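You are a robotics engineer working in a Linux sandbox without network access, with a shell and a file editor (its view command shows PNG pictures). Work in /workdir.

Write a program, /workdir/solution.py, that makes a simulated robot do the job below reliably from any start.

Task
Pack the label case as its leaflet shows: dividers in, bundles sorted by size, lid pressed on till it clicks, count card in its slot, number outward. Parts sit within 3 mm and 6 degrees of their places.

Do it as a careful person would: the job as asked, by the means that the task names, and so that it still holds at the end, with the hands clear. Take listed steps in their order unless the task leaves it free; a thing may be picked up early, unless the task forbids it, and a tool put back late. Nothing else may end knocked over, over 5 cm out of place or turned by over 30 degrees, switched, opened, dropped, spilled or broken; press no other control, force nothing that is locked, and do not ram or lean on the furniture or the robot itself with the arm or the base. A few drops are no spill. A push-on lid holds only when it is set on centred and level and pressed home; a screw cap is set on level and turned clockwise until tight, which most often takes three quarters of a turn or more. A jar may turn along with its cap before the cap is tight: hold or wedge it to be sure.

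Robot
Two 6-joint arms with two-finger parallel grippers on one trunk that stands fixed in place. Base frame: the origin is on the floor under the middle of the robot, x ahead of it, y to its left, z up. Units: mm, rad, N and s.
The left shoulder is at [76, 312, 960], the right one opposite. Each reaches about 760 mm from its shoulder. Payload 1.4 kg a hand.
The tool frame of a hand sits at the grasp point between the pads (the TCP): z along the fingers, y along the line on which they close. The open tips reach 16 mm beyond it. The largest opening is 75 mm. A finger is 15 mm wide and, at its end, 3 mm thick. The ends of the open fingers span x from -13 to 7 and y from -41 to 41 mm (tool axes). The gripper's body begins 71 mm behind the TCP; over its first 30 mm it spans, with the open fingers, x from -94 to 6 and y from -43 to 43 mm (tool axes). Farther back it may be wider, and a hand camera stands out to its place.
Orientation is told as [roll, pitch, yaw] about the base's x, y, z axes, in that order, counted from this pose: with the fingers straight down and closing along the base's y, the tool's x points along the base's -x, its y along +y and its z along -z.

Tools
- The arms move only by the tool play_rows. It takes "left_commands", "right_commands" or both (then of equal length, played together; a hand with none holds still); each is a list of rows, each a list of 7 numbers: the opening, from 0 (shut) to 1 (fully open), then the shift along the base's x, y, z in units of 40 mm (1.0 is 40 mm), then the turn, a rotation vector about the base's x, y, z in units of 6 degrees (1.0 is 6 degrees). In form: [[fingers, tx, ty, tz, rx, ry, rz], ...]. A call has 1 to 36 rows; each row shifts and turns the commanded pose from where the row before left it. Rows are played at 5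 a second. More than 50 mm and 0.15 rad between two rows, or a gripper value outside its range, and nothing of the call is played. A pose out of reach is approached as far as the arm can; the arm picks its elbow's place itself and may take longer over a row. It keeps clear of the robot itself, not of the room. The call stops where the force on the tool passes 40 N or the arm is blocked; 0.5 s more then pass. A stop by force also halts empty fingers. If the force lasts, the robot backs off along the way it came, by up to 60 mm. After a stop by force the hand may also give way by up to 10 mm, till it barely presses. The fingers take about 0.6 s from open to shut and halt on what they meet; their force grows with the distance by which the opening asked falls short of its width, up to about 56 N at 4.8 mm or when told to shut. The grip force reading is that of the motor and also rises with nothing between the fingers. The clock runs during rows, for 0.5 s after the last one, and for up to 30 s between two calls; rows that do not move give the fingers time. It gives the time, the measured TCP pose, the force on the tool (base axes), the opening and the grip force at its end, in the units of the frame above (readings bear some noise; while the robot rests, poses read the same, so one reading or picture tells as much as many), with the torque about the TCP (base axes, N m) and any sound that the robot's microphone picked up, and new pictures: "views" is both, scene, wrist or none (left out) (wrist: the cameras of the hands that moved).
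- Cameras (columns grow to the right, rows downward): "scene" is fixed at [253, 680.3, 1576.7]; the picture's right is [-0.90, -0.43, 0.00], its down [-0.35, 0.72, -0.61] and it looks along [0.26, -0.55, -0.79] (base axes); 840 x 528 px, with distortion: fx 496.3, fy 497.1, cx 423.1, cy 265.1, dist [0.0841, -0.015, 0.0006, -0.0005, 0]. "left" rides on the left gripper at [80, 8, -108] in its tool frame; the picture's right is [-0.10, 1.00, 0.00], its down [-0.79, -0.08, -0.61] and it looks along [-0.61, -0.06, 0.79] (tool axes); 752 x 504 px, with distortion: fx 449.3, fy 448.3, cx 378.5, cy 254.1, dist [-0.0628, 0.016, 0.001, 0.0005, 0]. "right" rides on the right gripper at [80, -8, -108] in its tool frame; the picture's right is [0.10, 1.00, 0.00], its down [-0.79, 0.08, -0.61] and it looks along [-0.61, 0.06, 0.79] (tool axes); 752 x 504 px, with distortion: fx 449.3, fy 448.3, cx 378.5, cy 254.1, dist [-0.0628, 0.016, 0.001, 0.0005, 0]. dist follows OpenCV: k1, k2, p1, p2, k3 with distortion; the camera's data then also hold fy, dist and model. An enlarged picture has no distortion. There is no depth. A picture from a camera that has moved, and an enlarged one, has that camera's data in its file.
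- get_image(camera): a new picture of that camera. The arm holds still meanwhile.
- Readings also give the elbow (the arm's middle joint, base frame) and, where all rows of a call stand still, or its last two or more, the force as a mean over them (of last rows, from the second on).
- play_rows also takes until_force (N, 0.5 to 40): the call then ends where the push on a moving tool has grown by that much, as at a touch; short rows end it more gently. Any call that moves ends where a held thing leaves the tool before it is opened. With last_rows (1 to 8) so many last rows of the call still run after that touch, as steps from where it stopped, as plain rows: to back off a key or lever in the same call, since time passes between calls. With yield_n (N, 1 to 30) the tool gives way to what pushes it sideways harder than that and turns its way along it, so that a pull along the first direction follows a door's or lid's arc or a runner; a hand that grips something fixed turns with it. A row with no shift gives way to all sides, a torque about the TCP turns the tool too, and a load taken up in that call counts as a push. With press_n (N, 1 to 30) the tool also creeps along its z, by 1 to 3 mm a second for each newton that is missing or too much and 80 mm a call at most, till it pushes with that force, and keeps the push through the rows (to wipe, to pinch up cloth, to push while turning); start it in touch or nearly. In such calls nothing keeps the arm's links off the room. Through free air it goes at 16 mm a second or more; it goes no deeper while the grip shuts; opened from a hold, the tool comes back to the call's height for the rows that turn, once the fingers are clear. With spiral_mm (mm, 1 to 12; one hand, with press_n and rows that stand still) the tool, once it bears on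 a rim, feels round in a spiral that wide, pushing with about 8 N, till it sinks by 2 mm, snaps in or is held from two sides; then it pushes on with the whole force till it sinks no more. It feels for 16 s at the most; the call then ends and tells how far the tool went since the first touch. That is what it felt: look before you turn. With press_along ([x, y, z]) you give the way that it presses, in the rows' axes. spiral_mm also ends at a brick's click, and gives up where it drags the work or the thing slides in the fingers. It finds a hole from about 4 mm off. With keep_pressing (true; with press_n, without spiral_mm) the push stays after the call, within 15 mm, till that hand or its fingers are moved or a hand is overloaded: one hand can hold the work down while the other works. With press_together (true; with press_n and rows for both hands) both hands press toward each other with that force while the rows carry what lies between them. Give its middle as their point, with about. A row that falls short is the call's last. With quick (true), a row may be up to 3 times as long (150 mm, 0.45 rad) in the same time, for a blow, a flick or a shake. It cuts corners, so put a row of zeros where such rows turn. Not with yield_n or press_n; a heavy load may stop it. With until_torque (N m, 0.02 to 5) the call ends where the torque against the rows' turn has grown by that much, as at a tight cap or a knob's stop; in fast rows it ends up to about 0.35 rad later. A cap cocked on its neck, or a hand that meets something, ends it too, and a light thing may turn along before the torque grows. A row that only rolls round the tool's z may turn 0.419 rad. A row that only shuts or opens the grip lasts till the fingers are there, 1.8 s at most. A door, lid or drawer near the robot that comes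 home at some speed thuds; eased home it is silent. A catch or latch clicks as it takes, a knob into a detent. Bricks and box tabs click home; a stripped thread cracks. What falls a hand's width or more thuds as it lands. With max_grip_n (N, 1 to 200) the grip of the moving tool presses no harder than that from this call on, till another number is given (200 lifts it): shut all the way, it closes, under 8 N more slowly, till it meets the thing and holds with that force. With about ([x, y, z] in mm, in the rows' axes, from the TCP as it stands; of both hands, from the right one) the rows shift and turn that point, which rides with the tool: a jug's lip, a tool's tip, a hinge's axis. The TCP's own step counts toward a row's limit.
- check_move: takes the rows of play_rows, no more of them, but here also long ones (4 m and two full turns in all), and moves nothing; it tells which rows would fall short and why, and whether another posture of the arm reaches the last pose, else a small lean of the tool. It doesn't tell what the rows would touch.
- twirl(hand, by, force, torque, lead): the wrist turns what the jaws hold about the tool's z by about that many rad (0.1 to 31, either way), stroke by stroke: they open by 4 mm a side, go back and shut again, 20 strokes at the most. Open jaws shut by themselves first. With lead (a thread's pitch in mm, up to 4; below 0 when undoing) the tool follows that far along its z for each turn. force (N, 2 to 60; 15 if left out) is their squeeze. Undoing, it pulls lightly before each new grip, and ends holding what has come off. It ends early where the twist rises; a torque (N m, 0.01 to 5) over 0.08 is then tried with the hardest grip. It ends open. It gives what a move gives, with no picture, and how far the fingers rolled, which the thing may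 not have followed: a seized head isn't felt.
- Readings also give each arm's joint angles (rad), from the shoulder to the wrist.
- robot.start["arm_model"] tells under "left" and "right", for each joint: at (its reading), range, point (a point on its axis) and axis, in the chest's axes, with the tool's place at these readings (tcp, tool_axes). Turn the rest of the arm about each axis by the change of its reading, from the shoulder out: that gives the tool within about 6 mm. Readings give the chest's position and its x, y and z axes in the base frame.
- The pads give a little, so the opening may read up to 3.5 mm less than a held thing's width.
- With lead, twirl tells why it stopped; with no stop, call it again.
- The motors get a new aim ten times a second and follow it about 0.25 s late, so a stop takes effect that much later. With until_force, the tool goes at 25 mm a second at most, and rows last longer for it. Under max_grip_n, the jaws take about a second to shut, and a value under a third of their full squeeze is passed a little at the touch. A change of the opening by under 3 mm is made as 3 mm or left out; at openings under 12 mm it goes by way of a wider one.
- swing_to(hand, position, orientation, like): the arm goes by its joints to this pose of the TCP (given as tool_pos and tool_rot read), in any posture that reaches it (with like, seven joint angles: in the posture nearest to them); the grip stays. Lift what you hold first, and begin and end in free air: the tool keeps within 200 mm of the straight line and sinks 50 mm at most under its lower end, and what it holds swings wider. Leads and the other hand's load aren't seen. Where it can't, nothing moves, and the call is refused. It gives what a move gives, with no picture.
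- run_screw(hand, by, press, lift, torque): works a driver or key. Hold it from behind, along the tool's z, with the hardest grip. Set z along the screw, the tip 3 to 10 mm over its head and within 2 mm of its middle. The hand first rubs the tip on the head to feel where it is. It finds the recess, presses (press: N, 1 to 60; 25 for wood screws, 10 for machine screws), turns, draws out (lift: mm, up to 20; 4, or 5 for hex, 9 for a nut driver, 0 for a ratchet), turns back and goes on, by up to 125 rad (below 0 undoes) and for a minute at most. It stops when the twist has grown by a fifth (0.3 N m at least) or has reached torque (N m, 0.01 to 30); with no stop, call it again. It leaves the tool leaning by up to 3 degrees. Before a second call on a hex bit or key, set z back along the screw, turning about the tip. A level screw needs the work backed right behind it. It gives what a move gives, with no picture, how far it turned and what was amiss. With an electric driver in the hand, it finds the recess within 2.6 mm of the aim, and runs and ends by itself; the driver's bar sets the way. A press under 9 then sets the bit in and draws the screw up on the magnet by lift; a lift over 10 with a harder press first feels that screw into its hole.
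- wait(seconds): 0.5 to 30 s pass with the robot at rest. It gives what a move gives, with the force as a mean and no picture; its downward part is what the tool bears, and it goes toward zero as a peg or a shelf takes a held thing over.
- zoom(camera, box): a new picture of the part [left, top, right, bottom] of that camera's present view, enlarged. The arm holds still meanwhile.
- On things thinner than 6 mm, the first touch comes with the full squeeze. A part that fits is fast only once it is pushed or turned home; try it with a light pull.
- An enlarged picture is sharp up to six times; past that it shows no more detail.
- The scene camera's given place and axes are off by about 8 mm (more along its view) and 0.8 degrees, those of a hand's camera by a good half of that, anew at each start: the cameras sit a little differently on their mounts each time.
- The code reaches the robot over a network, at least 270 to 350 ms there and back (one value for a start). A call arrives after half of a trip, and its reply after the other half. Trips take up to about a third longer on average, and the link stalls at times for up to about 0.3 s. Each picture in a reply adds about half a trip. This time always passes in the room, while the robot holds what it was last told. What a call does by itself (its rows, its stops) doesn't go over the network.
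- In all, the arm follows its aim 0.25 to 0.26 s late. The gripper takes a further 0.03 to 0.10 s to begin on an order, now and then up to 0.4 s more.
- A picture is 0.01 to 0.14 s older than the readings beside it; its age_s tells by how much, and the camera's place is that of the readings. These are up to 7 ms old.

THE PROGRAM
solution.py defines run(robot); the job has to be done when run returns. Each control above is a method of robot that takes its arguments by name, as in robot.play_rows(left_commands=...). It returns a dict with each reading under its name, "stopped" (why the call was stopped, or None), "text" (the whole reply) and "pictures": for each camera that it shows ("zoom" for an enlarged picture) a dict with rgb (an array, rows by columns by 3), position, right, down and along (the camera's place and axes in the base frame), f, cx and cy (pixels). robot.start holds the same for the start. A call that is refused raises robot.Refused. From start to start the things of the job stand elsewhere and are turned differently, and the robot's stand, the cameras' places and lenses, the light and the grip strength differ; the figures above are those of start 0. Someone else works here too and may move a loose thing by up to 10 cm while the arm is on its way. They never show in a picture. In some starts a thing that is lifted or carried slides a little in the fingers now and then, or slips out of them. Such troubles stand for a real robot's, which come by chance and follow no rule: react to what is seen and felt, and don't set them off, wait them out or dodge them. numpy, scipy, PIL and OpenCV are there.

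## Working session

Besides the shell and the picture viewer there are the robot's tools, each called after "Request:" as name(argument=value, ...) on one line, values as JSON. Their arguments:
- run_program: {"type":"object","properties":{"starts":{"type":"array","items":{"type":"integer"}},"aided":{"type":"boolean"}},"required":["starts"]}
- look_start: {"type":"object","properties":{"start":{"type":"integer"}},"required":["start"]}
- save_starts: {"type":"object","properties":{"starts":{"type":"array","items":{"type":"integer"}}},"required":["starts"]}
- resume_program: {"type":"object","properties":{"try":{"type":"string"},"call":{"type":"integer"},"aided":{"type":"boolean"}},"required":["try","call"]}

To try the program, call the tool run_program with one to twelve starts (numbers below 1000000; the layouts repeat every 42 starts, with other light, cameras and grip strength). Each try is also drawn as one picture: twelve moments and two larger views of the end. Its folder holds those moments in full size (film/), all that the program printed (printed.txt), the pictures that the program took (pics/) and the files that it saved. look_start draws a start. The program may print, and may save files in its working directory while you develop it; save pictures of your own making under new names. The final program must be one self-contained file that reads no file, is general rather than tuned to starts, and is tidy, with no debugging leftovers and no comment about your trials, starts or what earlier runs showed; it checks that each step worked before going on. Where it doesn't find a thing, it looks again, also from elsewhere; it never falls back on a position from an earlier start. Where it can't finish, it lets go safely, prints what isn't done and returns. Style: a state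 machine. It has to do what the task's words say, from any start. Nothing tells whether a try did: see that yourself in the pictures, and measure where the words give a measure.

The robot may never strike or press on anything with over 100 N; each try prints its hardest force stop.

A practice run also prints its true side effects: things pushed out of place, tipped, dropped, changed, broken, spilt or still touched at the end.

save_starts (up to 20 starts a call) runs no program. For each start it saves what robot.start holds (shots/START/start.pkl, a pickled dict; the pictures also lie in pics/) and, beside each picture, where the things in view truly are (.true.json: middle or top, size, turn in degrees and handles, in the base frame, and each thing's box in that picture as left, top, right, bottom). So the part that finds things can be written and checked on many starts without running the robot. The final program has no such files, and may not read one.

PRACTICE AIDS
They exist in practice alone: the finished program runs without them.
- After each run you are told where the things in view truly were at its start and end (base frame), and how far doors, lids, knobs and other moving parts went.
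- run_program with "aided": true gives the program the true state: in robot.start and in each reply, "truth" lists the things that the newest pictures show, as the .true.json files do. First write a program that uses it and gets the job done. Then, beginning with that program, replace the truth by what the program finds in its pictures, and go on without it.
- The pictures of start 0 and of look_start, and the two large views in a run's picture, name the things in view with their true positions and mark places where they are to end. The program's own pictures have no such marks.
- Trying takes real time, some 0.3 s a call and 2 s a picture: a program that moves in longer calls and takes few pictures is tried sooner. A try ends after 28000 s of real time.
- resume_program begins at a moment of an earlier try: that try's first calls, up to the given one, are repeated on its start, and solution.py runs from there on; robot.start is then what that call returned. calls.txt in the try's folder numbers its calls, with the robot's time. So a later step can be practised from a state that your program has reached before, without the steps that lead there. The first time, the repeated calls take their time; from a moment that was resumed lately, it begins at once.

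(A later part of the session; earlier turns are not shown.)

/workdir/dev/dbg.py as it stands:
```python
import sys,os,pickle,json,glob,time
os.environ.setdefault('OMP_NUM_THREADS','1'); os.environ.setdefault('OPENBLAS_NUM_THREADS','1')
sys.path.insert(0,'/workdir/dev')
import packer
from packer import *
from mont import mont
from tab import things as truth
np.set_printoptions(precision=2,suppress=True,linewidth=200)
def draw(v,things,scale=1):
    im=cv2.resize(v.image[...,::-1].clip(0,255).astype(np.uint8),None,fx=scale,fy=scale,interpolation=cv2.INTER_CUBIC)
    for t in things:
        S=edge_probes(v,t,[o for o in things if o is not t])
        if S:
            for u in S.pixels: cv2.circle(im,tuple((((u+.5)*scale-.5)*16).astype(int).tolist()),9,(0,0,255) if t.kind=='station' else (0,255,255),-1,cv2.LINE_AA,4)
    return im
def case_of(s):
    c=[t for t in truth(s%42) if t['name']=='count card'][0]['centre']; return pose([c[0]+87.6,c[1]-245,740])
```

```bash
cd /workdir && cat dev/src/60_planning.py
```

```text
# ----------------------------------------------------------------------------------- planning

TIP_CORNERS = np.array([[6, 0, 15.5], [-5.2, 0, 15.2]])
PAD = np.array([0.4, 0, 11])
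# For each kind: how far its top is gripped, and how far above its place it may be let go.
GRIP_DEPTH = dict.fromkeys(SIZES, 7.0) | dict(divider=9.0, card=13.0, lid=13.0)
RELEASE_HEIGHT = dict.fromkeys(SIZES, 11.0) | dict(divider=6.0, card=4.0, lid=0.0)
RELAY_COST = 3.0

Plan = namedtuple("Plan", "arm thing grip approach width gap target final cost")


@functools.lru_cache
def hand_points(opening):
    """Points on the fingers, the body and the camera of a hand, in its tool axes."""
    points = []
    for z, count in ((15.5, 4), (10, 3), (4, 3), (-3, 3), (-12, 4), (-24, 4), (-38, 5), (-55, 5)):
        thickness = np.interp(z, FINGER[:5, 2], FINGER[:5, 1])
        across = np.linspace(-5.2 - 0.9 * (15.5 - z), 6, count)
        sides = [s * min(opening / 2 + t, 46) for s in (-1, 1) for t in (0, thickness)]
        points += itertools.product(across, sides, [z])
    points += itertools.product((-94, -70, -45, 6), np.linspace(-43, 43, 7), [-71])
    return np.r_[points + [(65, 0, -114), (40, 0, -120)], HAND_BULK]


def surroundings(robot_frame):
    """Boxes to keep out of: the robot's slab and arm feet, and the bench away from the board."""
    own = [box("case", (-100, 150), (-600, 600), (0, 850))]
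    own += [box("case", (-20, 120), (y - 70, y + 70), (0, 1100)) for y in (-300, 300)]
    bench = [box("case", (205, 500), (-700, 700), (BENCH, 300)), box("case", (-160, 205), (-700, -362), (BENCH, 50)),
             box("case", (-300, 205), (-700, -420), (BENCH, 90)), box("case", (-300, 205), (400, 700), (BENCH, 110))]
    return [b._replace(pose=robot_frame @ b.pose) for b in own] + bench


class Relief:
    """A height map of boxes, grown by several margins, for telling how much room a pose leaves."""
    MARGINS, ORIGIN = (12, 7, 4, 2, 1), np.array([-700, -700])

    def __init__(self, boxes):
        heights, self.layers = np.full((1050, 1400), BENCH, np.float32), {}
        for corners in sorted((apply(b.pose, CORNERS * b.half) for b in boxes), key=lambda c: c[:, 2].max()):
            cells = (corners[:, :2] - self.ORIGIN)[:, ::-1].round().astype(np.int32)
            cv2.fillConvexPoly(heights, cv2.convexHull(cells), float(corners[:, 2].max()))
        for margin in range(1, max(self.MARGINS) + 1):
            heights = cv2.dilate(heights, cv2.getStructuringElement((cv2.MORPH_RECT, cv2.MORPH_CROSS)[margin % 2], (3, 3)))
            if margin in self.MARGINS:
                self.layers[margin] = heights + margin

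    def room(self, poses, points):
        """For each pose, the widest margin that the points keep when carried there."""
        found = np.zeros(len(poses))
        for part in np.array_split(np.arange(len(poses)), 1 + len(poses) // 2000):
            placed = apply(poses[part], points)
            cells = np.moveaxis((placed[..., :2] - self.ORIGIN + 0.5).astype(int), -1, 0)
            cells, z = np.ravel_multi_index(cells, self.layers[1].shape, mode="clip"), placed[..., 2]
            for margin in self.MARGINS:
                clear = (z > self.layers[margin].ravel()[cells]).all(1)
                found[part[clear]] = margin
                part, cells, z = part[~clear], cells[~clear], z[~clear]
        return found

    def free_spots(self, count):
        """The middles of the widest empty patches of the board."""
        distance = cv2.distanceTransform((np.abs(self.layers[1] - 1) < 0.5).astype(np.uint8), cv2.DIST_L2, 5)
        for _ in range(count):
            _, widest, _, at = cv2.minMaxLoc(distance)
            if widest > 27:
                cv2.circle(distance, at, 55, 0, -1)
                yield self.ORIGIN + at[::-1]


@functools.lru_cache
def grips_on(kind):
    """The grips to choose from: tool poses in the thing's axes, widths, and whether each can serve to pack it."""
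    half, flips = Thing(kind, None).half, turn(Z, [0, np.pi])[:, None]
    top, width = (36.2, 56) if kind == "lid" else (half[2], 2 * half[1])
    ways = [(np.eye(4), width, True)] + [(turn(Z, np.pi / 2), 2 * half[0], False)] * (kind == "divider")
    found = []
    for way, width, final in ways:
        tools = (flips @ way @ turn(Y, np.radians(np.arange(-54, 46, 3))) @ FINGERS_DOWN @ pose(-PAD)).reshape(-1, 4, 4)
        tools[:, 2, 3] += top - GRIP_DEPTH[kind] - apply(tools, TIP_CORNERS)[..., 2].min(1)
        found += [(tool, width, final) for tool in tools]
    if kind in SIZES:
        for way, width in ((turn(Z, np.pi / 2), 2 * half[0]), (np.eye(4), 2 * half[1]), (turn(X, np.pi / 2), 2 * half[2])):
            tools = way @ flips @ turn(Y, np.radians(np.arange(0, 360, 10))) @ FINGERS_DOWN @ pose(-PAD - 3 * Z)
            found += [(tool, width, False) for tool in tools.reshape(-1, 4, 4)]
    return tuple(map(np.array, zip(*found)))


def backed_off(tool, distance):
    """The tool raised as steeply as the plane of its pads allows."""
    closing = tool[..., :3, 1]
    up = Z - closing * closing[..., 2:]
    return pose(distance * up / np.maximum(length(up), 0.1)[..., None]) @ tool


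class Planner:
    """Chooses grips, set-down places, viewpoints and paths among the things as they now lie."""

    def __init__(self, place, arms, without=None):
        self.place, self.arms = place, arms
        boxes = [b._replace(pose=t.pose @ b.pose) for t in place.others(without) for b in SHAPES[t.kind]]
        self.relief = Relief(boxes + surroundings(arms[0].robot_frame))

    def strain(self, arm, tools, openings):
        """How awkward each tool pose is for an arm: leaning, near a joint's limit, or hemmed in."""
        shape, tools = tools.shape[:-2], tools.reshape(-1, 4, 4)
        openings, costs = np.broadcast_to(openings, shape).ravel(), np.full(len(tools), np.inf)
        index = np.flatnonzero((tools[:, 2, 2] < -0.55) & (np.abs(tools[:, 2, 1]) < 0.65))
        if len(index):
            leeway = np.minimum(arm.leeway(tools[index]), arm.leeway(backed_off(tools[index], 35)))
            index, leeway = index[leeway > 0.06], leeway[leeway > 0.06]
            costs[index] = np.arccos(np.minimum(-tools[index, 2, 2], 1)) ** 2 + 3 * np.maximum(0.25 - leeway, 0)
        for opening in np.unique(openings[index]):
            same = index[openings[index] == opening]
            room = np.minimum(*(self.relief.room(backed_off(tools[same], up), hand_points(opening)) for up in (0, 12)))
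            costs[same] += np.where(room > 0, 1.5 / np.maximum(room, 1), np.inf)
        return costs.reshape(shape)

    def picks(self, arm, thing, poses):
        """For each pose and grip: the least cost of picking up, with the tool pose and finger gap that give it."""
        grips, widths, _ = grips_on(thing.kind)
        skews = (0, -0.1, 0.1, -0.2, 0.2) if thing.kind in ("divider", "card") else (0,)
        pivot = pose((thing.half[2] - GRIP_DEPTH[thing.kind] / 2) * Z)
        ways = [(skew, gap, pivot @ turn(X, skew) @ inverse(pivot) @ grips) for skew in skews for gap in (7.0, 3.5)]
        costs = np.array([self.strain(arm, poses[:, None] @ tools, widths + 2 * gap) + 60 * skew ** 2 + 2 / gap
                          for skew, gap, tools in ways])
        return costs.min(0), costs.argmin(0), ways

    def puts(self, arm, thing, poses, final):
        """For each pose and grip: the least cost of setting down, with the pose in which the thing is let go."""
        grips, widths, packs = grips_on(thing.kind)
        thin = thing.kind in ("divider", "card")
        tips = np.array((0, -0.07, 0.07, -0.14, 0.14) if thin else (0,) if final else (0, -0.25, 0.25, -0.5, 0.5))
        if thin:
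            foot = pose(-thing.half[2] * Z)
            targets = poses @ (foot @ turn(X, tips) @ inverse(foot))[:, None]
        else:
            targets = poses @ turn(X, tips)[:, None]
            targets[..., 2, 3] += thing.reach(targets) - thing.reach(poses)
        tools = pose(final * RELEASE_HEIGHT[thing.kind] * Z) @ targets[:, :, None] @ grips
        costs = self.strain(arm, tools, np.maximum(widths + 5, 13)) + ((200 if thin else 4) * tips ** 2)[:, None, None]
        costs[..., final & ~packs] = np.inf
        return costs.min(0), targets[costs.argmin(0), np.arange(len(poses))[:, None]]

    def resting_places(self, thing):
        if thing.kind in ("divider", "card"):
            spots = [m for m in HOLDERS if all(length(t.middle[:2] - m) > 20 for t in self.place.others(thing))]
            turns = turn(Z, [np.pi / 2, -np.pi / 2])
        else:
            spots = list(self.relief.free_spots(12 if thing.pose[2, 2] > 0.75 else 6)) * (thing.kind != "lid")
            rolls = [0] if thing.pose[2, 2] > 0.75 else [0, np.pi / 2, -np.pi / 2]
            turns = (turn(Z, np.radians(np.arange(0, 360, 20)))[:, None] @ turn(X, rolls)).reshape(-1, 4, 4)
        return np.array([pose((*spot, thing.reach(turned))) @ turned for spot in spots for turned in turns])

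    def transfer(self, thing, step, relays):
        """The first move of the cheapest way to pack a thing, setting it down on the way if relays is set."""
        grips, widths, _ = grips_on(thing.kind)
        goals = self.place.case.pose @ step.goal @ thing.twins()
        rests = self.resting_places(thing) if relays else []
        ahead = {arm: self.puts(arm, thing, goals, True) for arm in self.arms}
        if len(rests):
            packing, setting = ahead, {arm: self.puts(arm, thing, rests, False) for arm in self.arms}
            taking = {arm: self.picks(arm, thing, rests)[0] for arm in self.arms}
            for _ in range(2):
                onward = RELAY_COST + np.min([(taking[arm] + ahead[arm][0].min(0)).min(1) for arm in self.arms], 0)
                ahead = {arm: (np.r_[packing[arm][0], setting[arm][0] + onward[:, None]],
                               np.r_[packing[arm][1], setting[arm][1]]) for arm in self.arms}
        plans = []
        for arm, (costs, targets) in ahead.items():
            picking, chosen, ways = self.picks(arm, thing, thing.pose[None])
            node, grip = np.unravel_index((picking + costs).argmin(), costs.shape)
            _, gap, tools = ways[chosen[0, grip]]
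            final = node < len(goals)
            target = (inverse(self.place.case.pose) if final else np.eye(4)) @ targets[node, grip]
            plans.append(Plan(arm, thing, grips[grip], tools[grip], widths[grip], gap, target, final,
                              picking[0, grip] + costs[node, grip]))
        return min(plans, key=lambda plan: plan.cost)

    def viewpoint(self, arms, spot, sight, distance=290):
        """An arm and a tool pose that show a spot above the fingertips, as nearly along sight as can be."""
        turns = turn(Z, np.radians(np.arange(-105, 106, 15)))[:, None] @ turn(Y, np.radians(np.arange(-35, 31, 5)))
        found = []
        for arm in arms:
            ahead = arm.mount[:3, :3] @ [0, -0.25, 0.968]
            tools = pose(spot) @ turns.reshape(-1, 4, 4) @ FINGERS_DOWN @ pose(-arm.mount[:3, 3] - distance * ahead)
            costs = self.strain(arm, tools, WIDE_OPEN) - 6 * tools[:, :3, :3] @ ahead @ sight / length(sight) - tools[:, 1, 1]
            found.append((costs.min(), arm, tools[costs.argmin()]))
        cost, arm, tool = min(found, key=lambda f: f[0])
        return (arm, tool) if np.isfinite(cost) else None

    def path(self, arm, goal):
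        """Tool poses that lead up, across and down to a goal, as low as leaves enough room."""
        points, held = hand_points(round(max(arm.width, arm.opening))), self.place.held
        if held:
            points = np.r_[points, apply(self.place.in_hand, held.outline())]
        ends, found = np.array([arm.tool, goal]), []
        lowest = apply(ends, points)[..., 2].min(1)
        for ahead, level in itertools.product((0, 40, 90), (0, 38, 50, 65, 90, 130)):
            levels = np.maximum(lowest, level)
            joints = arm.joints_for(pose((levels - lowest)[:, None] * Z) @ ends)
            count = 3 + int(max(np.ptp(joints, axis=0).max() / 0.12, length(np.ptp(ends[:, :3, 3], axis=0)) / 30))
            shares = np.linspace(0, 1, 3 * count - 2)
            tools = arm.tool_for(np.linspace(*joints, len(shares)))
            tools[:, 2, 3] += np.linspace(*levels, len(shares)) - apply(tools, points)[..., 2].min(1)
            tools[:, 0, 3] += ahead * np.sin(np.pi * shares)
            room = self.relief.room(tools, points)
            found.append((room.min() + room.mean() + 300 * min(arm.leeway(tools).min(), 0), tools[::3]))
            if found[-1][0] >= 2 * max(Relief.MARGINS):
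                break
        return [*max(found, key=lambda f: f[0])[1], goal]
```

```bash
cd /workdir && cat dev/src/70_packer.py; cat dev/wrap.py; cat dev/sh.sh
```

```text
# ------------------------------------------------------------------------------ state machine

SURVEY_SPOTS = dict(left=[(-40, 170), (-200, 210), (-190, 30)], right=[(-40, -130), (-70, -270), (-205, -240), (-200, -50)])
GRIP_FORCE = dict.fromkeys(SIZES, 25) | dict(divider=20, card=20, lid=200)
PRESS_FORCE = 26
TRIES_PER_STEP = 8


class Unfinished(Exception):
    """The job can't be carried on."""


class Slipped(Exception):
    """What the hand held has left it."""


class Packer:
    """Each state is a method that returns the next state."""

    def __init__(self, robot):
        self.robot, self.place = robot, Workplace()
        self.arms = [Arm(robot, "left"), Arm(robot, "right")]
        self.arm = self.step = self.plan = self.lost_at = None
        self.parked, self.packed, self.tries = set(), [None] * len(STEPS), [0] * len(STEPS)

    def run(self):
        state = self.locate
        try:
            while state:
                try:
                    state = state()
                except Slipped:
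                    state = self.recover
        except (Unfinished, self.robot.Refused) as trouble:
            print("Stopped:", trouble)
        self.finish()

    # States.

    def locate(self):
        views = {arm: arm.view_of(self.robot.start["pictures"][arm.side]) for arm in self.arms}
        for view in [View(self.robot.start["pictures"]["scene"]), *views.values()]:
            view.pose = pose(-BOARD_HEIGHT * Z) @ view.pose
            found = find_case(view, "station")
            if found:
                for arm in self.arms:
                    arm.stand = inverse(pose(BOARD_HEIGHT * Z) @ found[0]) @ arm.foot
                return self.survey
        raise Unfinished("the case is not to be seen")

    def survey(self):
        for arm in self.arms[::-1]:
            for spot in SURVEY_SPOTS[arm.side]:
                self.look_at(spot, [arm])
        return self.choose

    def choose(self):
        if None not in self.packed:
            return None
        index = self.packed.index(None)
        self.step, self.tries[index] = STEPS[index], self.tries[index] + 1
        if self.tries[index] > TRIES_PER_STEP:
            raise Unfinished(f"too many tries at the {self.step.kind}")
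        loose = [t for t in self.place.things if t.kind == self.step.kind and not t.packed]
        loose = [t for t in loose if self.place.in_case(t)] or loose
        for relays in (False, True):
            plans = [self.planner(t).transfer(t, self.step, relays) for t in loose]
            self.plan = min(plans, key=lambda plan: plan.cost, default=None)
            if self.plan and self.plan.cost < (np.inf if relays else 5.5):
                return self.approach
        return self.search

    def search(self):
        spots = sum(SURVEY_SPOTS.values(), [])
        if self.lost_at is not None:
            spots = [self.lost_at] + sorted(spots, key=lambda spot: length(spot - self.lost_at))
        self.lost_at, slant = None, 0.4 * Y * (sum(self.tries) % 3 - 1)
        for spot in spots:
            self.look_at(spot, self.arms, 0.25 * X + slant - Z)
            if not self.place.lacks(self.step.kind):
                break
        return self.choose

    def approach(self):
        plan, thing = self.plan, self.plan.thing
        planned = thing.pose
        self.travel(plan.arm, backed_off(planned @ plan.approach, 30), plan.width + 2 * plan.gap)
        view = self.observe()
        if self.place.find_again(view, thing) is False:
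            self.place.things.remove(thing)
            self.lost_at = thing.middle[:2]
            return self.search
        change = difference(thing.pose, planned)
        return self.grasp if length(change[:3]) < 6 and length(change[3:]) < 0.15 else self.choose

    def grasp(self):
        plan, thing, arm, place = self.plan, self.plan.thing, self.arm, self.place
        if not self.reach(backed_off(thing.pose @ plan.approach, 22), 2.5):
            return self.back_away
        if not self.reach(thing.pose @ plan.approach, 1.5, until_force=15):
            return self.back_away
        arm.set_fingers(0, max_grip_n=GRIP_FORCE[thing.kind])
        if not max(plan.width - 4, 0.5) < arm.width < plan.width + 2.5:
            arm.set_fingers(max(arm.width, plan.width) + 2 * plan.gap)
            return self.back_away
        off = difference(inverse(arm.tool) @ thing.pose, inverse(plan.approach)) * (1, 0, 1, 0, 1, 0)
        place.held, place.as_gripped = thing, nudged(inverse(plan.grip), off)
        place.in_hand = place.as_gripped
        arm.move(pose(18 * Z) @ arm.tool, pace=6)
        return self.carry

    def carry(self):
        self.check_held()
        self.travel(self.arm, pose(32 * Z) @ self.target() @ inverse(self.place.in_hand))
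        self.observe()
        return self.insert if self.plan.final else self.set_down

    def set_down(self):
        if self.place.held.kind in SIZES:
            self.steer(1.5 * Z, 4.0, 2)
        elif not (self.steer((HOLDER_RIM + 2.5) * Z, 0.6, 8) and self.steer(2 * Z, 3.0, 2)):
            return self.retry
        return self.release

    def insert(self):
        kind = self.step.kind
        if kind in SIZES:
            aside = np.sign(np.diff(BUNDLE_Y[kind])[0]) * 2.0 * Y
            stages = [(30 * Z + aside, 1.3), (21 * Z + aside, 3.0), (16.5 * Z, 1.0)]
        else:
            stages = dict(divider=[(16 * Z, 0.8)], card=[(14 * Z, 0.8)], lid=[(27 * Z, 1.5), (12.5 * Z, 0.8)])[kind]
        for offset, tolerance in stages:
            self.steer(offset, tolerance, 6)
        if not self.steer(self.release_height() * Z, 3.0, 3):
            return self.retry
        return self.press if kind == "lid" else self.release

    def retry(self):
        index = self.packed.index(None)
        self.tries[index] += 1
        if self.tries[index] > TRIES_PER_STEP:
            raise Unfinished(f"the {self.step.kind} doesn't go in")
        self.arm.move(pose(15 * Z) @ self.arm.tool, pace=6)
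        return self.carry

    def press(self):
        self.arm.play(np.zeros((15, 6)), press_n=PRESS_FORCE, press_along=[0, 0, -1])
        self.observe()
        return self.release

    def release(self):
        arm, thing = self.arm, self.place.held
        arm.set_fingers(max(self.plan.width + 5, 13))
        self.place.held = None
        arm.move(backed_off(arm.tool, 15), pace=6)
        arm.move(backed_off(arm.tool, 35), pace=18)
        if self.plan.final:
            thing.pose = self.place.case.pose @ self.step.goal
        else:
            thing.pose = settled(thing, thing.pose, 0)
        return self.verify

    def verify(self):
        thing = self.plan.thing
        if self.place.find_again(self.observe(), thing) is False:
            self.place.things.remove(thing)
            self.lost_at = thing.middle[:2]
            return self.search
        if self.plan.final and self.seated(thing, self.step):
            thing.packed, self.packed[self.packed.index(None)] = True, thing
        return self.choose

    def back_away(self):
        self.arm.move(backed_off(self.arm.tool, 30), pace=8)
        return self.choose

    def recover(self):
        thing, self.place.held = self.place.held, None
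        self.place.things.remove(thing)
        self.lost_at = self.arm.tool[:2, 3]
        self.arm.move(backed_off(self.arm.tool, 30), pace=8)
        return self.search

    def finish(self):
        for arm in self.arms:
            self.park(arm)
        left = [step.kind for step, thing in zip(STEPS, self.packed) if thing is None]
        print("Not done: " + ", ".join(left) if left else "The case is packed.")

    # Actions that the states share.

    def planner(self, without=None):
        return Planner(self.place, self.arms, without or self.place.held)

    def observe(self):
        self.check_held()
        return self.place.observe(self.arm)

    def check_held(self):
        if self.place.held and self.arm.width < max(self.plan.width - 5, 0.4):
            raise Slipped

    def park(self, arm):
        if arm not in self.parked:
            aside = arm.robot_frame @ pose((290, 520 * arm.outward, 960)) @ FINGERS_DOWN
            arm.opening = WIDE_OPEN
            arm.move(*self.planner().path(arm, aside), pace=48)
            self.parked.add(arm)

    def travel(self, arm, tool, opening=None):
        for other in self.arms:
            if other is not arm:
                self.park(other)
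        self.arm, arm.opening = arm, arm.opening if opening is None else min(opening, WIDE_OPEN)
        self.parked.discard(arm)
        arm.move(*self.planner().path(arm, tool), pace=32 if self.place.held else 48)

    def look_at(self, spot, arms, sight=0.25 * X - Z):
        found = self.planner().viewpoint(arms, (*spot, 10), sight)
        if found:
            self.travel(*found, WIDE_OPEN)
            self.place.take_stock(self.observe(), self.step and self.step.kind)

    def reach(self, tool, tolerance, **options):
        """Moves the tool to a pose, by its readings; whether it got there."""
        for _ in range(4):
            if length(difference(tool, self.arm.tool)[:3]) < tolerance:
                return True
            if not self.arm.move(tool, pace=6, **options):
                return False
        return length(difference(tool, self.arm.tool)[:3]) < 2 * tolerance

    def target(self):
        return self.place.case.pose @ self.plan.target if self.plan.final else self.plan.target

    def steer(self, offset, tolerance, tries):
        """Brings the held thing to its target plus an offset, by sight; whether it got there."""
        held = self.place.held
        corners = CORNERS[CORNERS[:, 2] < 0] * held.half
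        for _ in range(tries):
            self.arm.move(pose(self.place.case.pose[:3, :3] @ offset) @ self.target() @ inverse(self.place.in_hand), pace=5)
            self.observe()
            miss = apply(held.pose, corners) - apply(self.target(), corners) - self.place.case.pose[:3, :3] @ offset
            if np.abs(miss[:, :2]).max() < tolerance and abs(miss[:, 2].mean()) < 1.6:
                return True
        return False

    def release_height(self):
        """The least height above its place at which the fingers can open without touching anything."""
        heights = np.linspace(0, RELEASE_HEIGHT[self.step.kind], 12)[2:]
        tools = pose(heights[:, None] * Z) @ self.target() @ inverse(self.place.in_hand)
        room = self.planner().relief.room(tools, hand_points(max(self.plan.width + 5, 13)))
        return min(heights[room >= 2], default=heights[-1])

    def seated(self, thing, step):
        misses = difference(thing.pose, self.place.case.pose @ step.goal @ thing.twins())
        return length(misses[0, :3]) < 2.6 and length(misses[:, 3:]).min() < 0.09


def run(robot):
    Packer(robot).run()
"""Development wrapper: logs states, calls and snapshots."""
from dbg import *
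import contextlib,traceback
KIND={'divider':'divider','count card':'card','case lid':'lid','l label bundle':'red','spare label bundle':'purple','label case':'case',**{k+' label bundle':k for k in SIZES}}
class Proxy:
    def __init__(s,r): s.r=r; s.start=r.start; s.Refused=r.Refused; s.n=0; s.pics={'left':0,'right':0,'scene':0,'zoom':0}; s.truth=None; s.last=None
    def __getattr__(s,name):
        if name.startswith('__') or name=='r': raise AttributeError(name)
        def f(**kw):
            o=getattr(s.r,name)(**kw); s.n+=1
            for c in o.get('pictures',{}): s.pics[c]+=1; s.last=(c,s.pics[c],{k:v for k,v in o['pictures'][c].items() if k!='rgb'}); s.truth=o.get('truth')
            if name=='play_rows':
                h='left' if 'left_commands' in kw else 'right'; rows=np.array(kw[h+'_commands'])
                extra={k:v for k,v in o.items() if not k.startswith(('left','right','chest')) and k not in('text','stopped','clock','truth','pictures')}
                print(f"   #{s.n} t{o['clock']} {h[0]} n{len(rows)} g{rows[0,0]*75:.0f} d",rows[:,1:4].sum(0)*40,'w',o[h+'_grip_width'],o[h+'_grasp_force'],'F',o[h+'_force'],{k:v for k,v in kw.items() if 'comm' not in k} or '',('STOP '+o['stopped']) if o['stopped'] else '',('EXTRA '+str(extra)) if extra else '')
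            return o
        return f
def rv(T): return np.degrees(Rotation.from_matrix(T[:3,:3]).as_euler('xyz'))
def snap(place,arm):
    a=copy.copy(arm); a.robot=None; a.reply=None; return pickle.dumps((place,a))
def run_logged(robot,main=None):
    px=Proxy(robot); log=[]; W=None
    if 'truth' in robot.start:
        c=[t for t in robot.start['truth'] if t['name']=='green work board']
        if c: W=np.array(c[0]['centre'])+[92.6,0,0]
    P=Packer(px); obs=Workplace.observe; t0=time.time()
    def observe(self,arm):
        b=snap(self,arm); v=obs(self,arm); log.append(dict(state=b,pic=px.last,truth=px.truth,W=W,call=px.n,st=cur[0]))
        line=f'  L{len(log)-1} #{px.n} tool {arm.tool[:3,3]} case {self.case.middle[:2]} {rv(self.case.pose)[2]:.2f} '+' '.join(notes); notes.clear()
        if self.held and P.plan: d=difference(self.held.pose,P.target()); e=difference(self.in_hand,self.as_gripped); line+=f' off {d[:3]} {np.degrees(d[3:])} slide {e[:3]} {np.degrees(e[4]):.1f}'+err(self.held)
        print(line); return v
    def err(t):
        if W is None or not px.truth: return ''
        c=[t.middle-(np.array(u['centre'])-W-(12*Z if t.kind=='lid' else 0)) for u in px.truth if KIND.get(u['name'])==t.kind]
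        return f' ERR {min(c,key=length).round(1)}' if c else ''
    notes=[]; cur=['']; fc=packer.fit_camera; ft=packer.fit_thing; fa=Workplace.find_again; ts=Workplace.take_stock; lastfit=[None]
    def fit_camera_(v,l,*a): f=fc(v,l,*a); notes.append(f'{l.kind[0]}{f.share:.2f}/{f.count}'); return f
    def fit_thing_(v,k,*a):
        f=lastfit[0]=ft(v,k,*a)
        if sys._getframe(1).f_code.co_name=='find_held': notes.append(f'h{f.share:.2f}/{f.count}')
        return f
    def find_again_(self,v,t):
        p=t.pose; r=fa(self,v,t); d=difference(t.pose,p)
        if sys._getframe(1).f_code.co_name!='take_stock' or r is False: print(f'  again {t.kind} {r} {lastfit[0].share:.2f}/{lastfit[0].count} at',t.middle,rv(t.pose).round(),'moved',d[:3],np.degrees(d[3:]).round(1),err(t))
        return r
    def take_stock_(self,v,*a):
        old=list(self.things); t=time.process_time(); ts(self,v,*a)
        for t_ in self.things:
            if t_ not in old: print('  new',t_.kind,t_.middle,rv(t_.pose).round(),t_.print_seen,err(t_))
    packer.fit_camera=fit_camera_; packer.fit_thing=fit_thing_; Workplace.observe=observe; Workplace.find_again=find_again_; Workplace.take_stock=take_stock_
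    def wrap(name):
        f=getattr(P,name)
        def g():
            cur[0]=name; print(f'== {name} #{px.n} real {time.time()-t0:.0f} cpu {time.process_time():.0f}',flush=True); r=f()
            if name=='choose' and P.plan and r:
                p=P.plan; print(f'PLAN step {P.packed.index(None) if None in P.packed else -1} {p.thing.kind} at',p.thing.middle.round(),p.arm.side,'w',p.width,'gap',p.gap,'final',p.final,'cost %.2f'%p.cost,'grip',rv(p.grip@FINGERS_DOWN).round(),'skew %.0f'%np.degrees(length(difference(p.grip,p.approach)[3:])),'target',p.target[:3,3].round(),rv(p.target).round())
            return r
        g.__name__=name; setattr(P,name,g)
    import inspect,re
    src=inspect.getsource(Packer); 
    for n in re.findall(r'def (\w+)\(self\)',src[src.index('# States.'):src.index('# Actions')]): wrap(n)
    with open('out.txt','w') as f, contextlib.redirect_stdout(f):
        try: (main or Packer.run)(P)
        except Exception: traceback.print_exc(file=f)
    pickle.dump(log,open('log.pkl','wb')); print(open('out.txt').read().splitlines()[-1][:200],P.tries)
#!/bin/sh
# compact view of a run log
grep -v '^   #' /workdir/runs/$1/out.txt | grep -v '^== \(carry\|grasp\|approach\|choose\|verify\|insert\|release\)' | sed -E 's/tool \[[^]]*\] //; s/ +/ /g; s/\[ /[/g; s/([0-9]\.[0-9])[0-9]([] ])/\1\2/g' | cut -c1-170
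```

```bash
cd /workdir && cat dev/dbg.py dev/rp.py dev/t4.py dev/ex2.py dev/build.sh solution.py; ls runs dev
```

```text
import sys,os,pickle,json,glob,time
os.environ.setdefault('OMP_NUM_THREADS','1'); os.environ.setdefault('OPENBLAS_NUM_THREADS','1')
sys.path.insert(0,'/workdir/dev')
import packer
from packer import *
from mont import mont
from tab import things as truth
np.set_printoptions(precision=2,suppress=True,linewidth=200)
def draw(v,things,scale=1):
    im=cv2.resize(v.image[...,::-1].clip(0,255).astype(np.uint8),None,fx=scale,fy=scale,interpolation=cv2.INTER_CUBIC)
    for t in things:
        S=edge_probes(v,t,[o for o in things if o is not t])
        if S:
            for u in S.pixels: cv2.circle(im,tuple((((u+.5)*scale-.5)*16).astype(int).tolist()),9,(0,0,255) if t.kind=='station' else (0,255,255),-1,cv2.LINE_AA,4)
    return im
def case_of(s):
    c=[t for t in truth(s%42) if t['name']=='count card'][0]['centre']; return pose([c[0]+87.6,c[1]-245,740])
"""Replays logged looks."""
from wrap import *
def load(run):
    d=glob.glob(f'/workdir/runs/{run}')[0]; L=pickle.load(open(d+'/log.pkl','rb'))
    for e in L: e['dir']=d
    return L
def picture(e):
    c,k,meta=e['pic']; f=sorted(glob.glob(e['dir']+f'/pics/*_{c}.png'),key=lambda f:int(os.path.basename(f).split('_')[0]))[k-(c=='zoom')]
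    return dict(meta,rgb=cv2.imread(f)[...,::-1])
class Fake:
    def __init__(s,e): s.e=e
    def get_image(s,camera): return dict(pictures={camera:picture(s.e)})
def refresh(w):
    for t in w.others():
        keep={k:v for k,v in t.__dict__.items() if k in('print_seen','packed','covariance')}; t.__init__(t.kind,t.pose); t.__dict__.update(keep)
    for k,v in Workplace().__dict__.items(): w.__dict__.setdefault(k,v)
def replay(e):
    w,a=pickle.loads(e['state']); a.robot=Fake(e); refresh(w); v=w.observe(a); return w,a,v
def crop(v,things,centre,half,scale,lines=True):
    im=draw(v,things if lines else [],scale); u=(np.array(centre)*scale).astype(int); h=np.array(half)*scale
    u=np.clip(u,h,np.array(im.shape[1::-1])-h).astype(int); h=h.astype(int); return im[u[1]-h[1]:u[1]+h[1],u[0]-h[0]:u[0]+h[0]]
def true_of(e,kind,near):
    c=[np.array(u['centre'])-e['W']-(12*Z if kind=='lid' else 0) for u in e['truth'] if KIND.get(u['name'])==kind]
    return min(c,key=lambda p:length(p-near)) if c else None
if __name__=='__main__':
    run,mode,*idx=sys.argv[1:]; L=load(run); ims=[]
    if os.path.exists('/workdir/pics/m1.png'): os.remove('/workdir/pics/m1.png')
    for i in map(int,idx):
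        w,a,v=replay(L[i])
        if mode=='f': ims.append(draw(v,w.others(),.85))
        if mode=='r': ims.append(draw(v,[],.85))
        if mode=='c':
            u=v.project(apply(a.tool,[0,0,22])); ims+=[crop(v,w.others(),u,(80,105),2,l) for l in(False,True)]
    mont(ims,2 if mode in 'fr' else 4,'/workdir/pics/m1.png')
# offline planning on truth layouts
from wrap import *
class R: pass
def world(s):
    r=R(); r.start=pickle.load(open(f'shots/{s}/start.pkl','rb')); C=case_of(s); arms=[Arm(r,h) for h in('left','right')]; w=Workplace()
    for a in arms: a.stand=inverse(C)@a.foot
    for t in truth(s):
        k=KIND.get(t['name'])
        if k in(None,'case'): continue
        c=np.array(t['centre'])-C[:3,3]; yaw=np.radians(t['yaw']+dict(card=180).get(k,90)); T=pose(c-11.7*Z*(k=='lid'))@turn(Z,yaw)
        if t['tilt']>60: T=T@turn(X,np.pi/2)
        elif t['tilt']>3:
            ax=-Y if c[0]<-235 and not(c[1]<-312 and c[0]>-250) else X; T=nudged(T,np.r_[0,0,0,ax*np.radians(t['tilt'])])
        w.things.append(Thing(k,T))
    return w,arms
if __name__=='__main__':
  for s in map(int,sys.argv[1:]):
    w,arms=world(s); line=f'{s} {case_of(s)[0,3]-92.6:.0f},{case_of(s)[1,3]:.0f}:'; t0=time.time()
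    for step in STEPS:
        line+=' '+step.kind[:1]+str(len(step.kind))*(step.kind[0]=='x')+'='
        for k in range(4):
            loose=[t for t in w.things if t.kind==step.kind and not t.packed]
            if not loose: line+='none'; w.things.append(Thing(step.kind,step.goal)); w.things[-1].packed=True; break
            for relays in(False,True):
                p=min((Planner(w,arms,t).transfer(t,step,relays) for t in loose),key=lambda p:p.cost)
                if p.cost<5.5: break
            sk=np.degrees(length(difference(p.grip,p.approach)[3:])); tip=np.degrees(length(difference(p.target,settled(p.thing,p.target,0))[3:]))
            line+=(f'{p.arm.side[0].upper()}{np.degrees(np.arccos(min(1,-(p.target@p.grip)[2,2]))):.0f}'+(f's{sk:.0f}' if sk>1 else '')+(f't{tip:.0f}' if tip>1 else '')) if np.isfinite(p.cost) else '#FAIL#'
            if p.final or not np.isfinite(p.cost): p.thing.pose=step.goal; p.thing.packed=True; break
            p.thing.pose=settled(p.thing,p.target,0)
    print(line,f'{time.time()-t0:.0f}s',flush=True)
from dbg import *
import contextlib
st=Thing('station',pose())
def setup(robot):
    c=[t for t in robot.start['truth'] if t['name']=='count card'][0]['centre']; case=pose([c[0]+87.6,c[1]-245,740])
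    A={}
    for h in ('left','right'):
        a=A[h]=Arm(robot,h); a.learn_mount(View(robot.start['pictures'][h])); a.stand=inverse(case)@a.foot
    return A,case
def look(a,others=()):
    o=a.robot.get_image(camera=a.side)
    if a.side+'_tool_pos' in o: a.note(o)
    else: print('no readings in get_image',list(o))
    v=View(o['pictures'][a.side]); v.pose=p0=a.tool@a.mount; v.hide_hand(a.tool,a.width)
    C=a.camera_covariance(); rad=min(70,max(12,3*450*(np.sqrt(np.trace(C[:3,:3]))/200+np.sqrt(np.trace(C[3:,3:])))))
    f=fit_camera(v,st,list(others),4*C,rad)
    if f.share>.5: a.learn(f)
    v.pose=a.tool@a.mount
    print(' look',f'{f.share:.2f}',f.count,difference(f.pose,p0)[:3]); return v
def T(x,y,z,lean=0,yaw=0): return pose([x,y,z])@turn(Z,np.radians(yaw))@turn(Y,-np.radians(lean))@FINGERS_DOWN
def say(a,tag): print(tag,a.reply['clock'],a.tool[:3,3],'F',a.reply[a.side+'_force'],a.reply['stopped'] or '')
#!/bin/sh
cat /workdir/dev/src/*.py > /workdir/dev/packer.py
import sys; sys.path.insert(0,'/workdir/dev')
from wrap import run_logged
def run(robot): run_logged(robot)
dev:
P1.pkl
V.pkl
V2.pkl
__pycache__
a1.py
a2.py
build.sh
cal0.py
cal1.py
cal2.py
dbg.py
ex.py
ex2.py
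f0.py
f1.py
found.pkl
kin.py
leaf.py
mont.py
packer.py
rp.py
self.pkl
sh.sh
src
t1.py
t2.py
t3.py
t4.py
t5.py
t6.py
tab.py
vis0.py
wrap.py

runs:
002_start1
005_start2
005_start41
006_start12
006_start2
007_start1
008_start1
008_start3
009_start14
009_start3
009_start4
009_start5
010_start0
011_start0
011_start1
012_start1
012_start3
013_start1
013_start3
```

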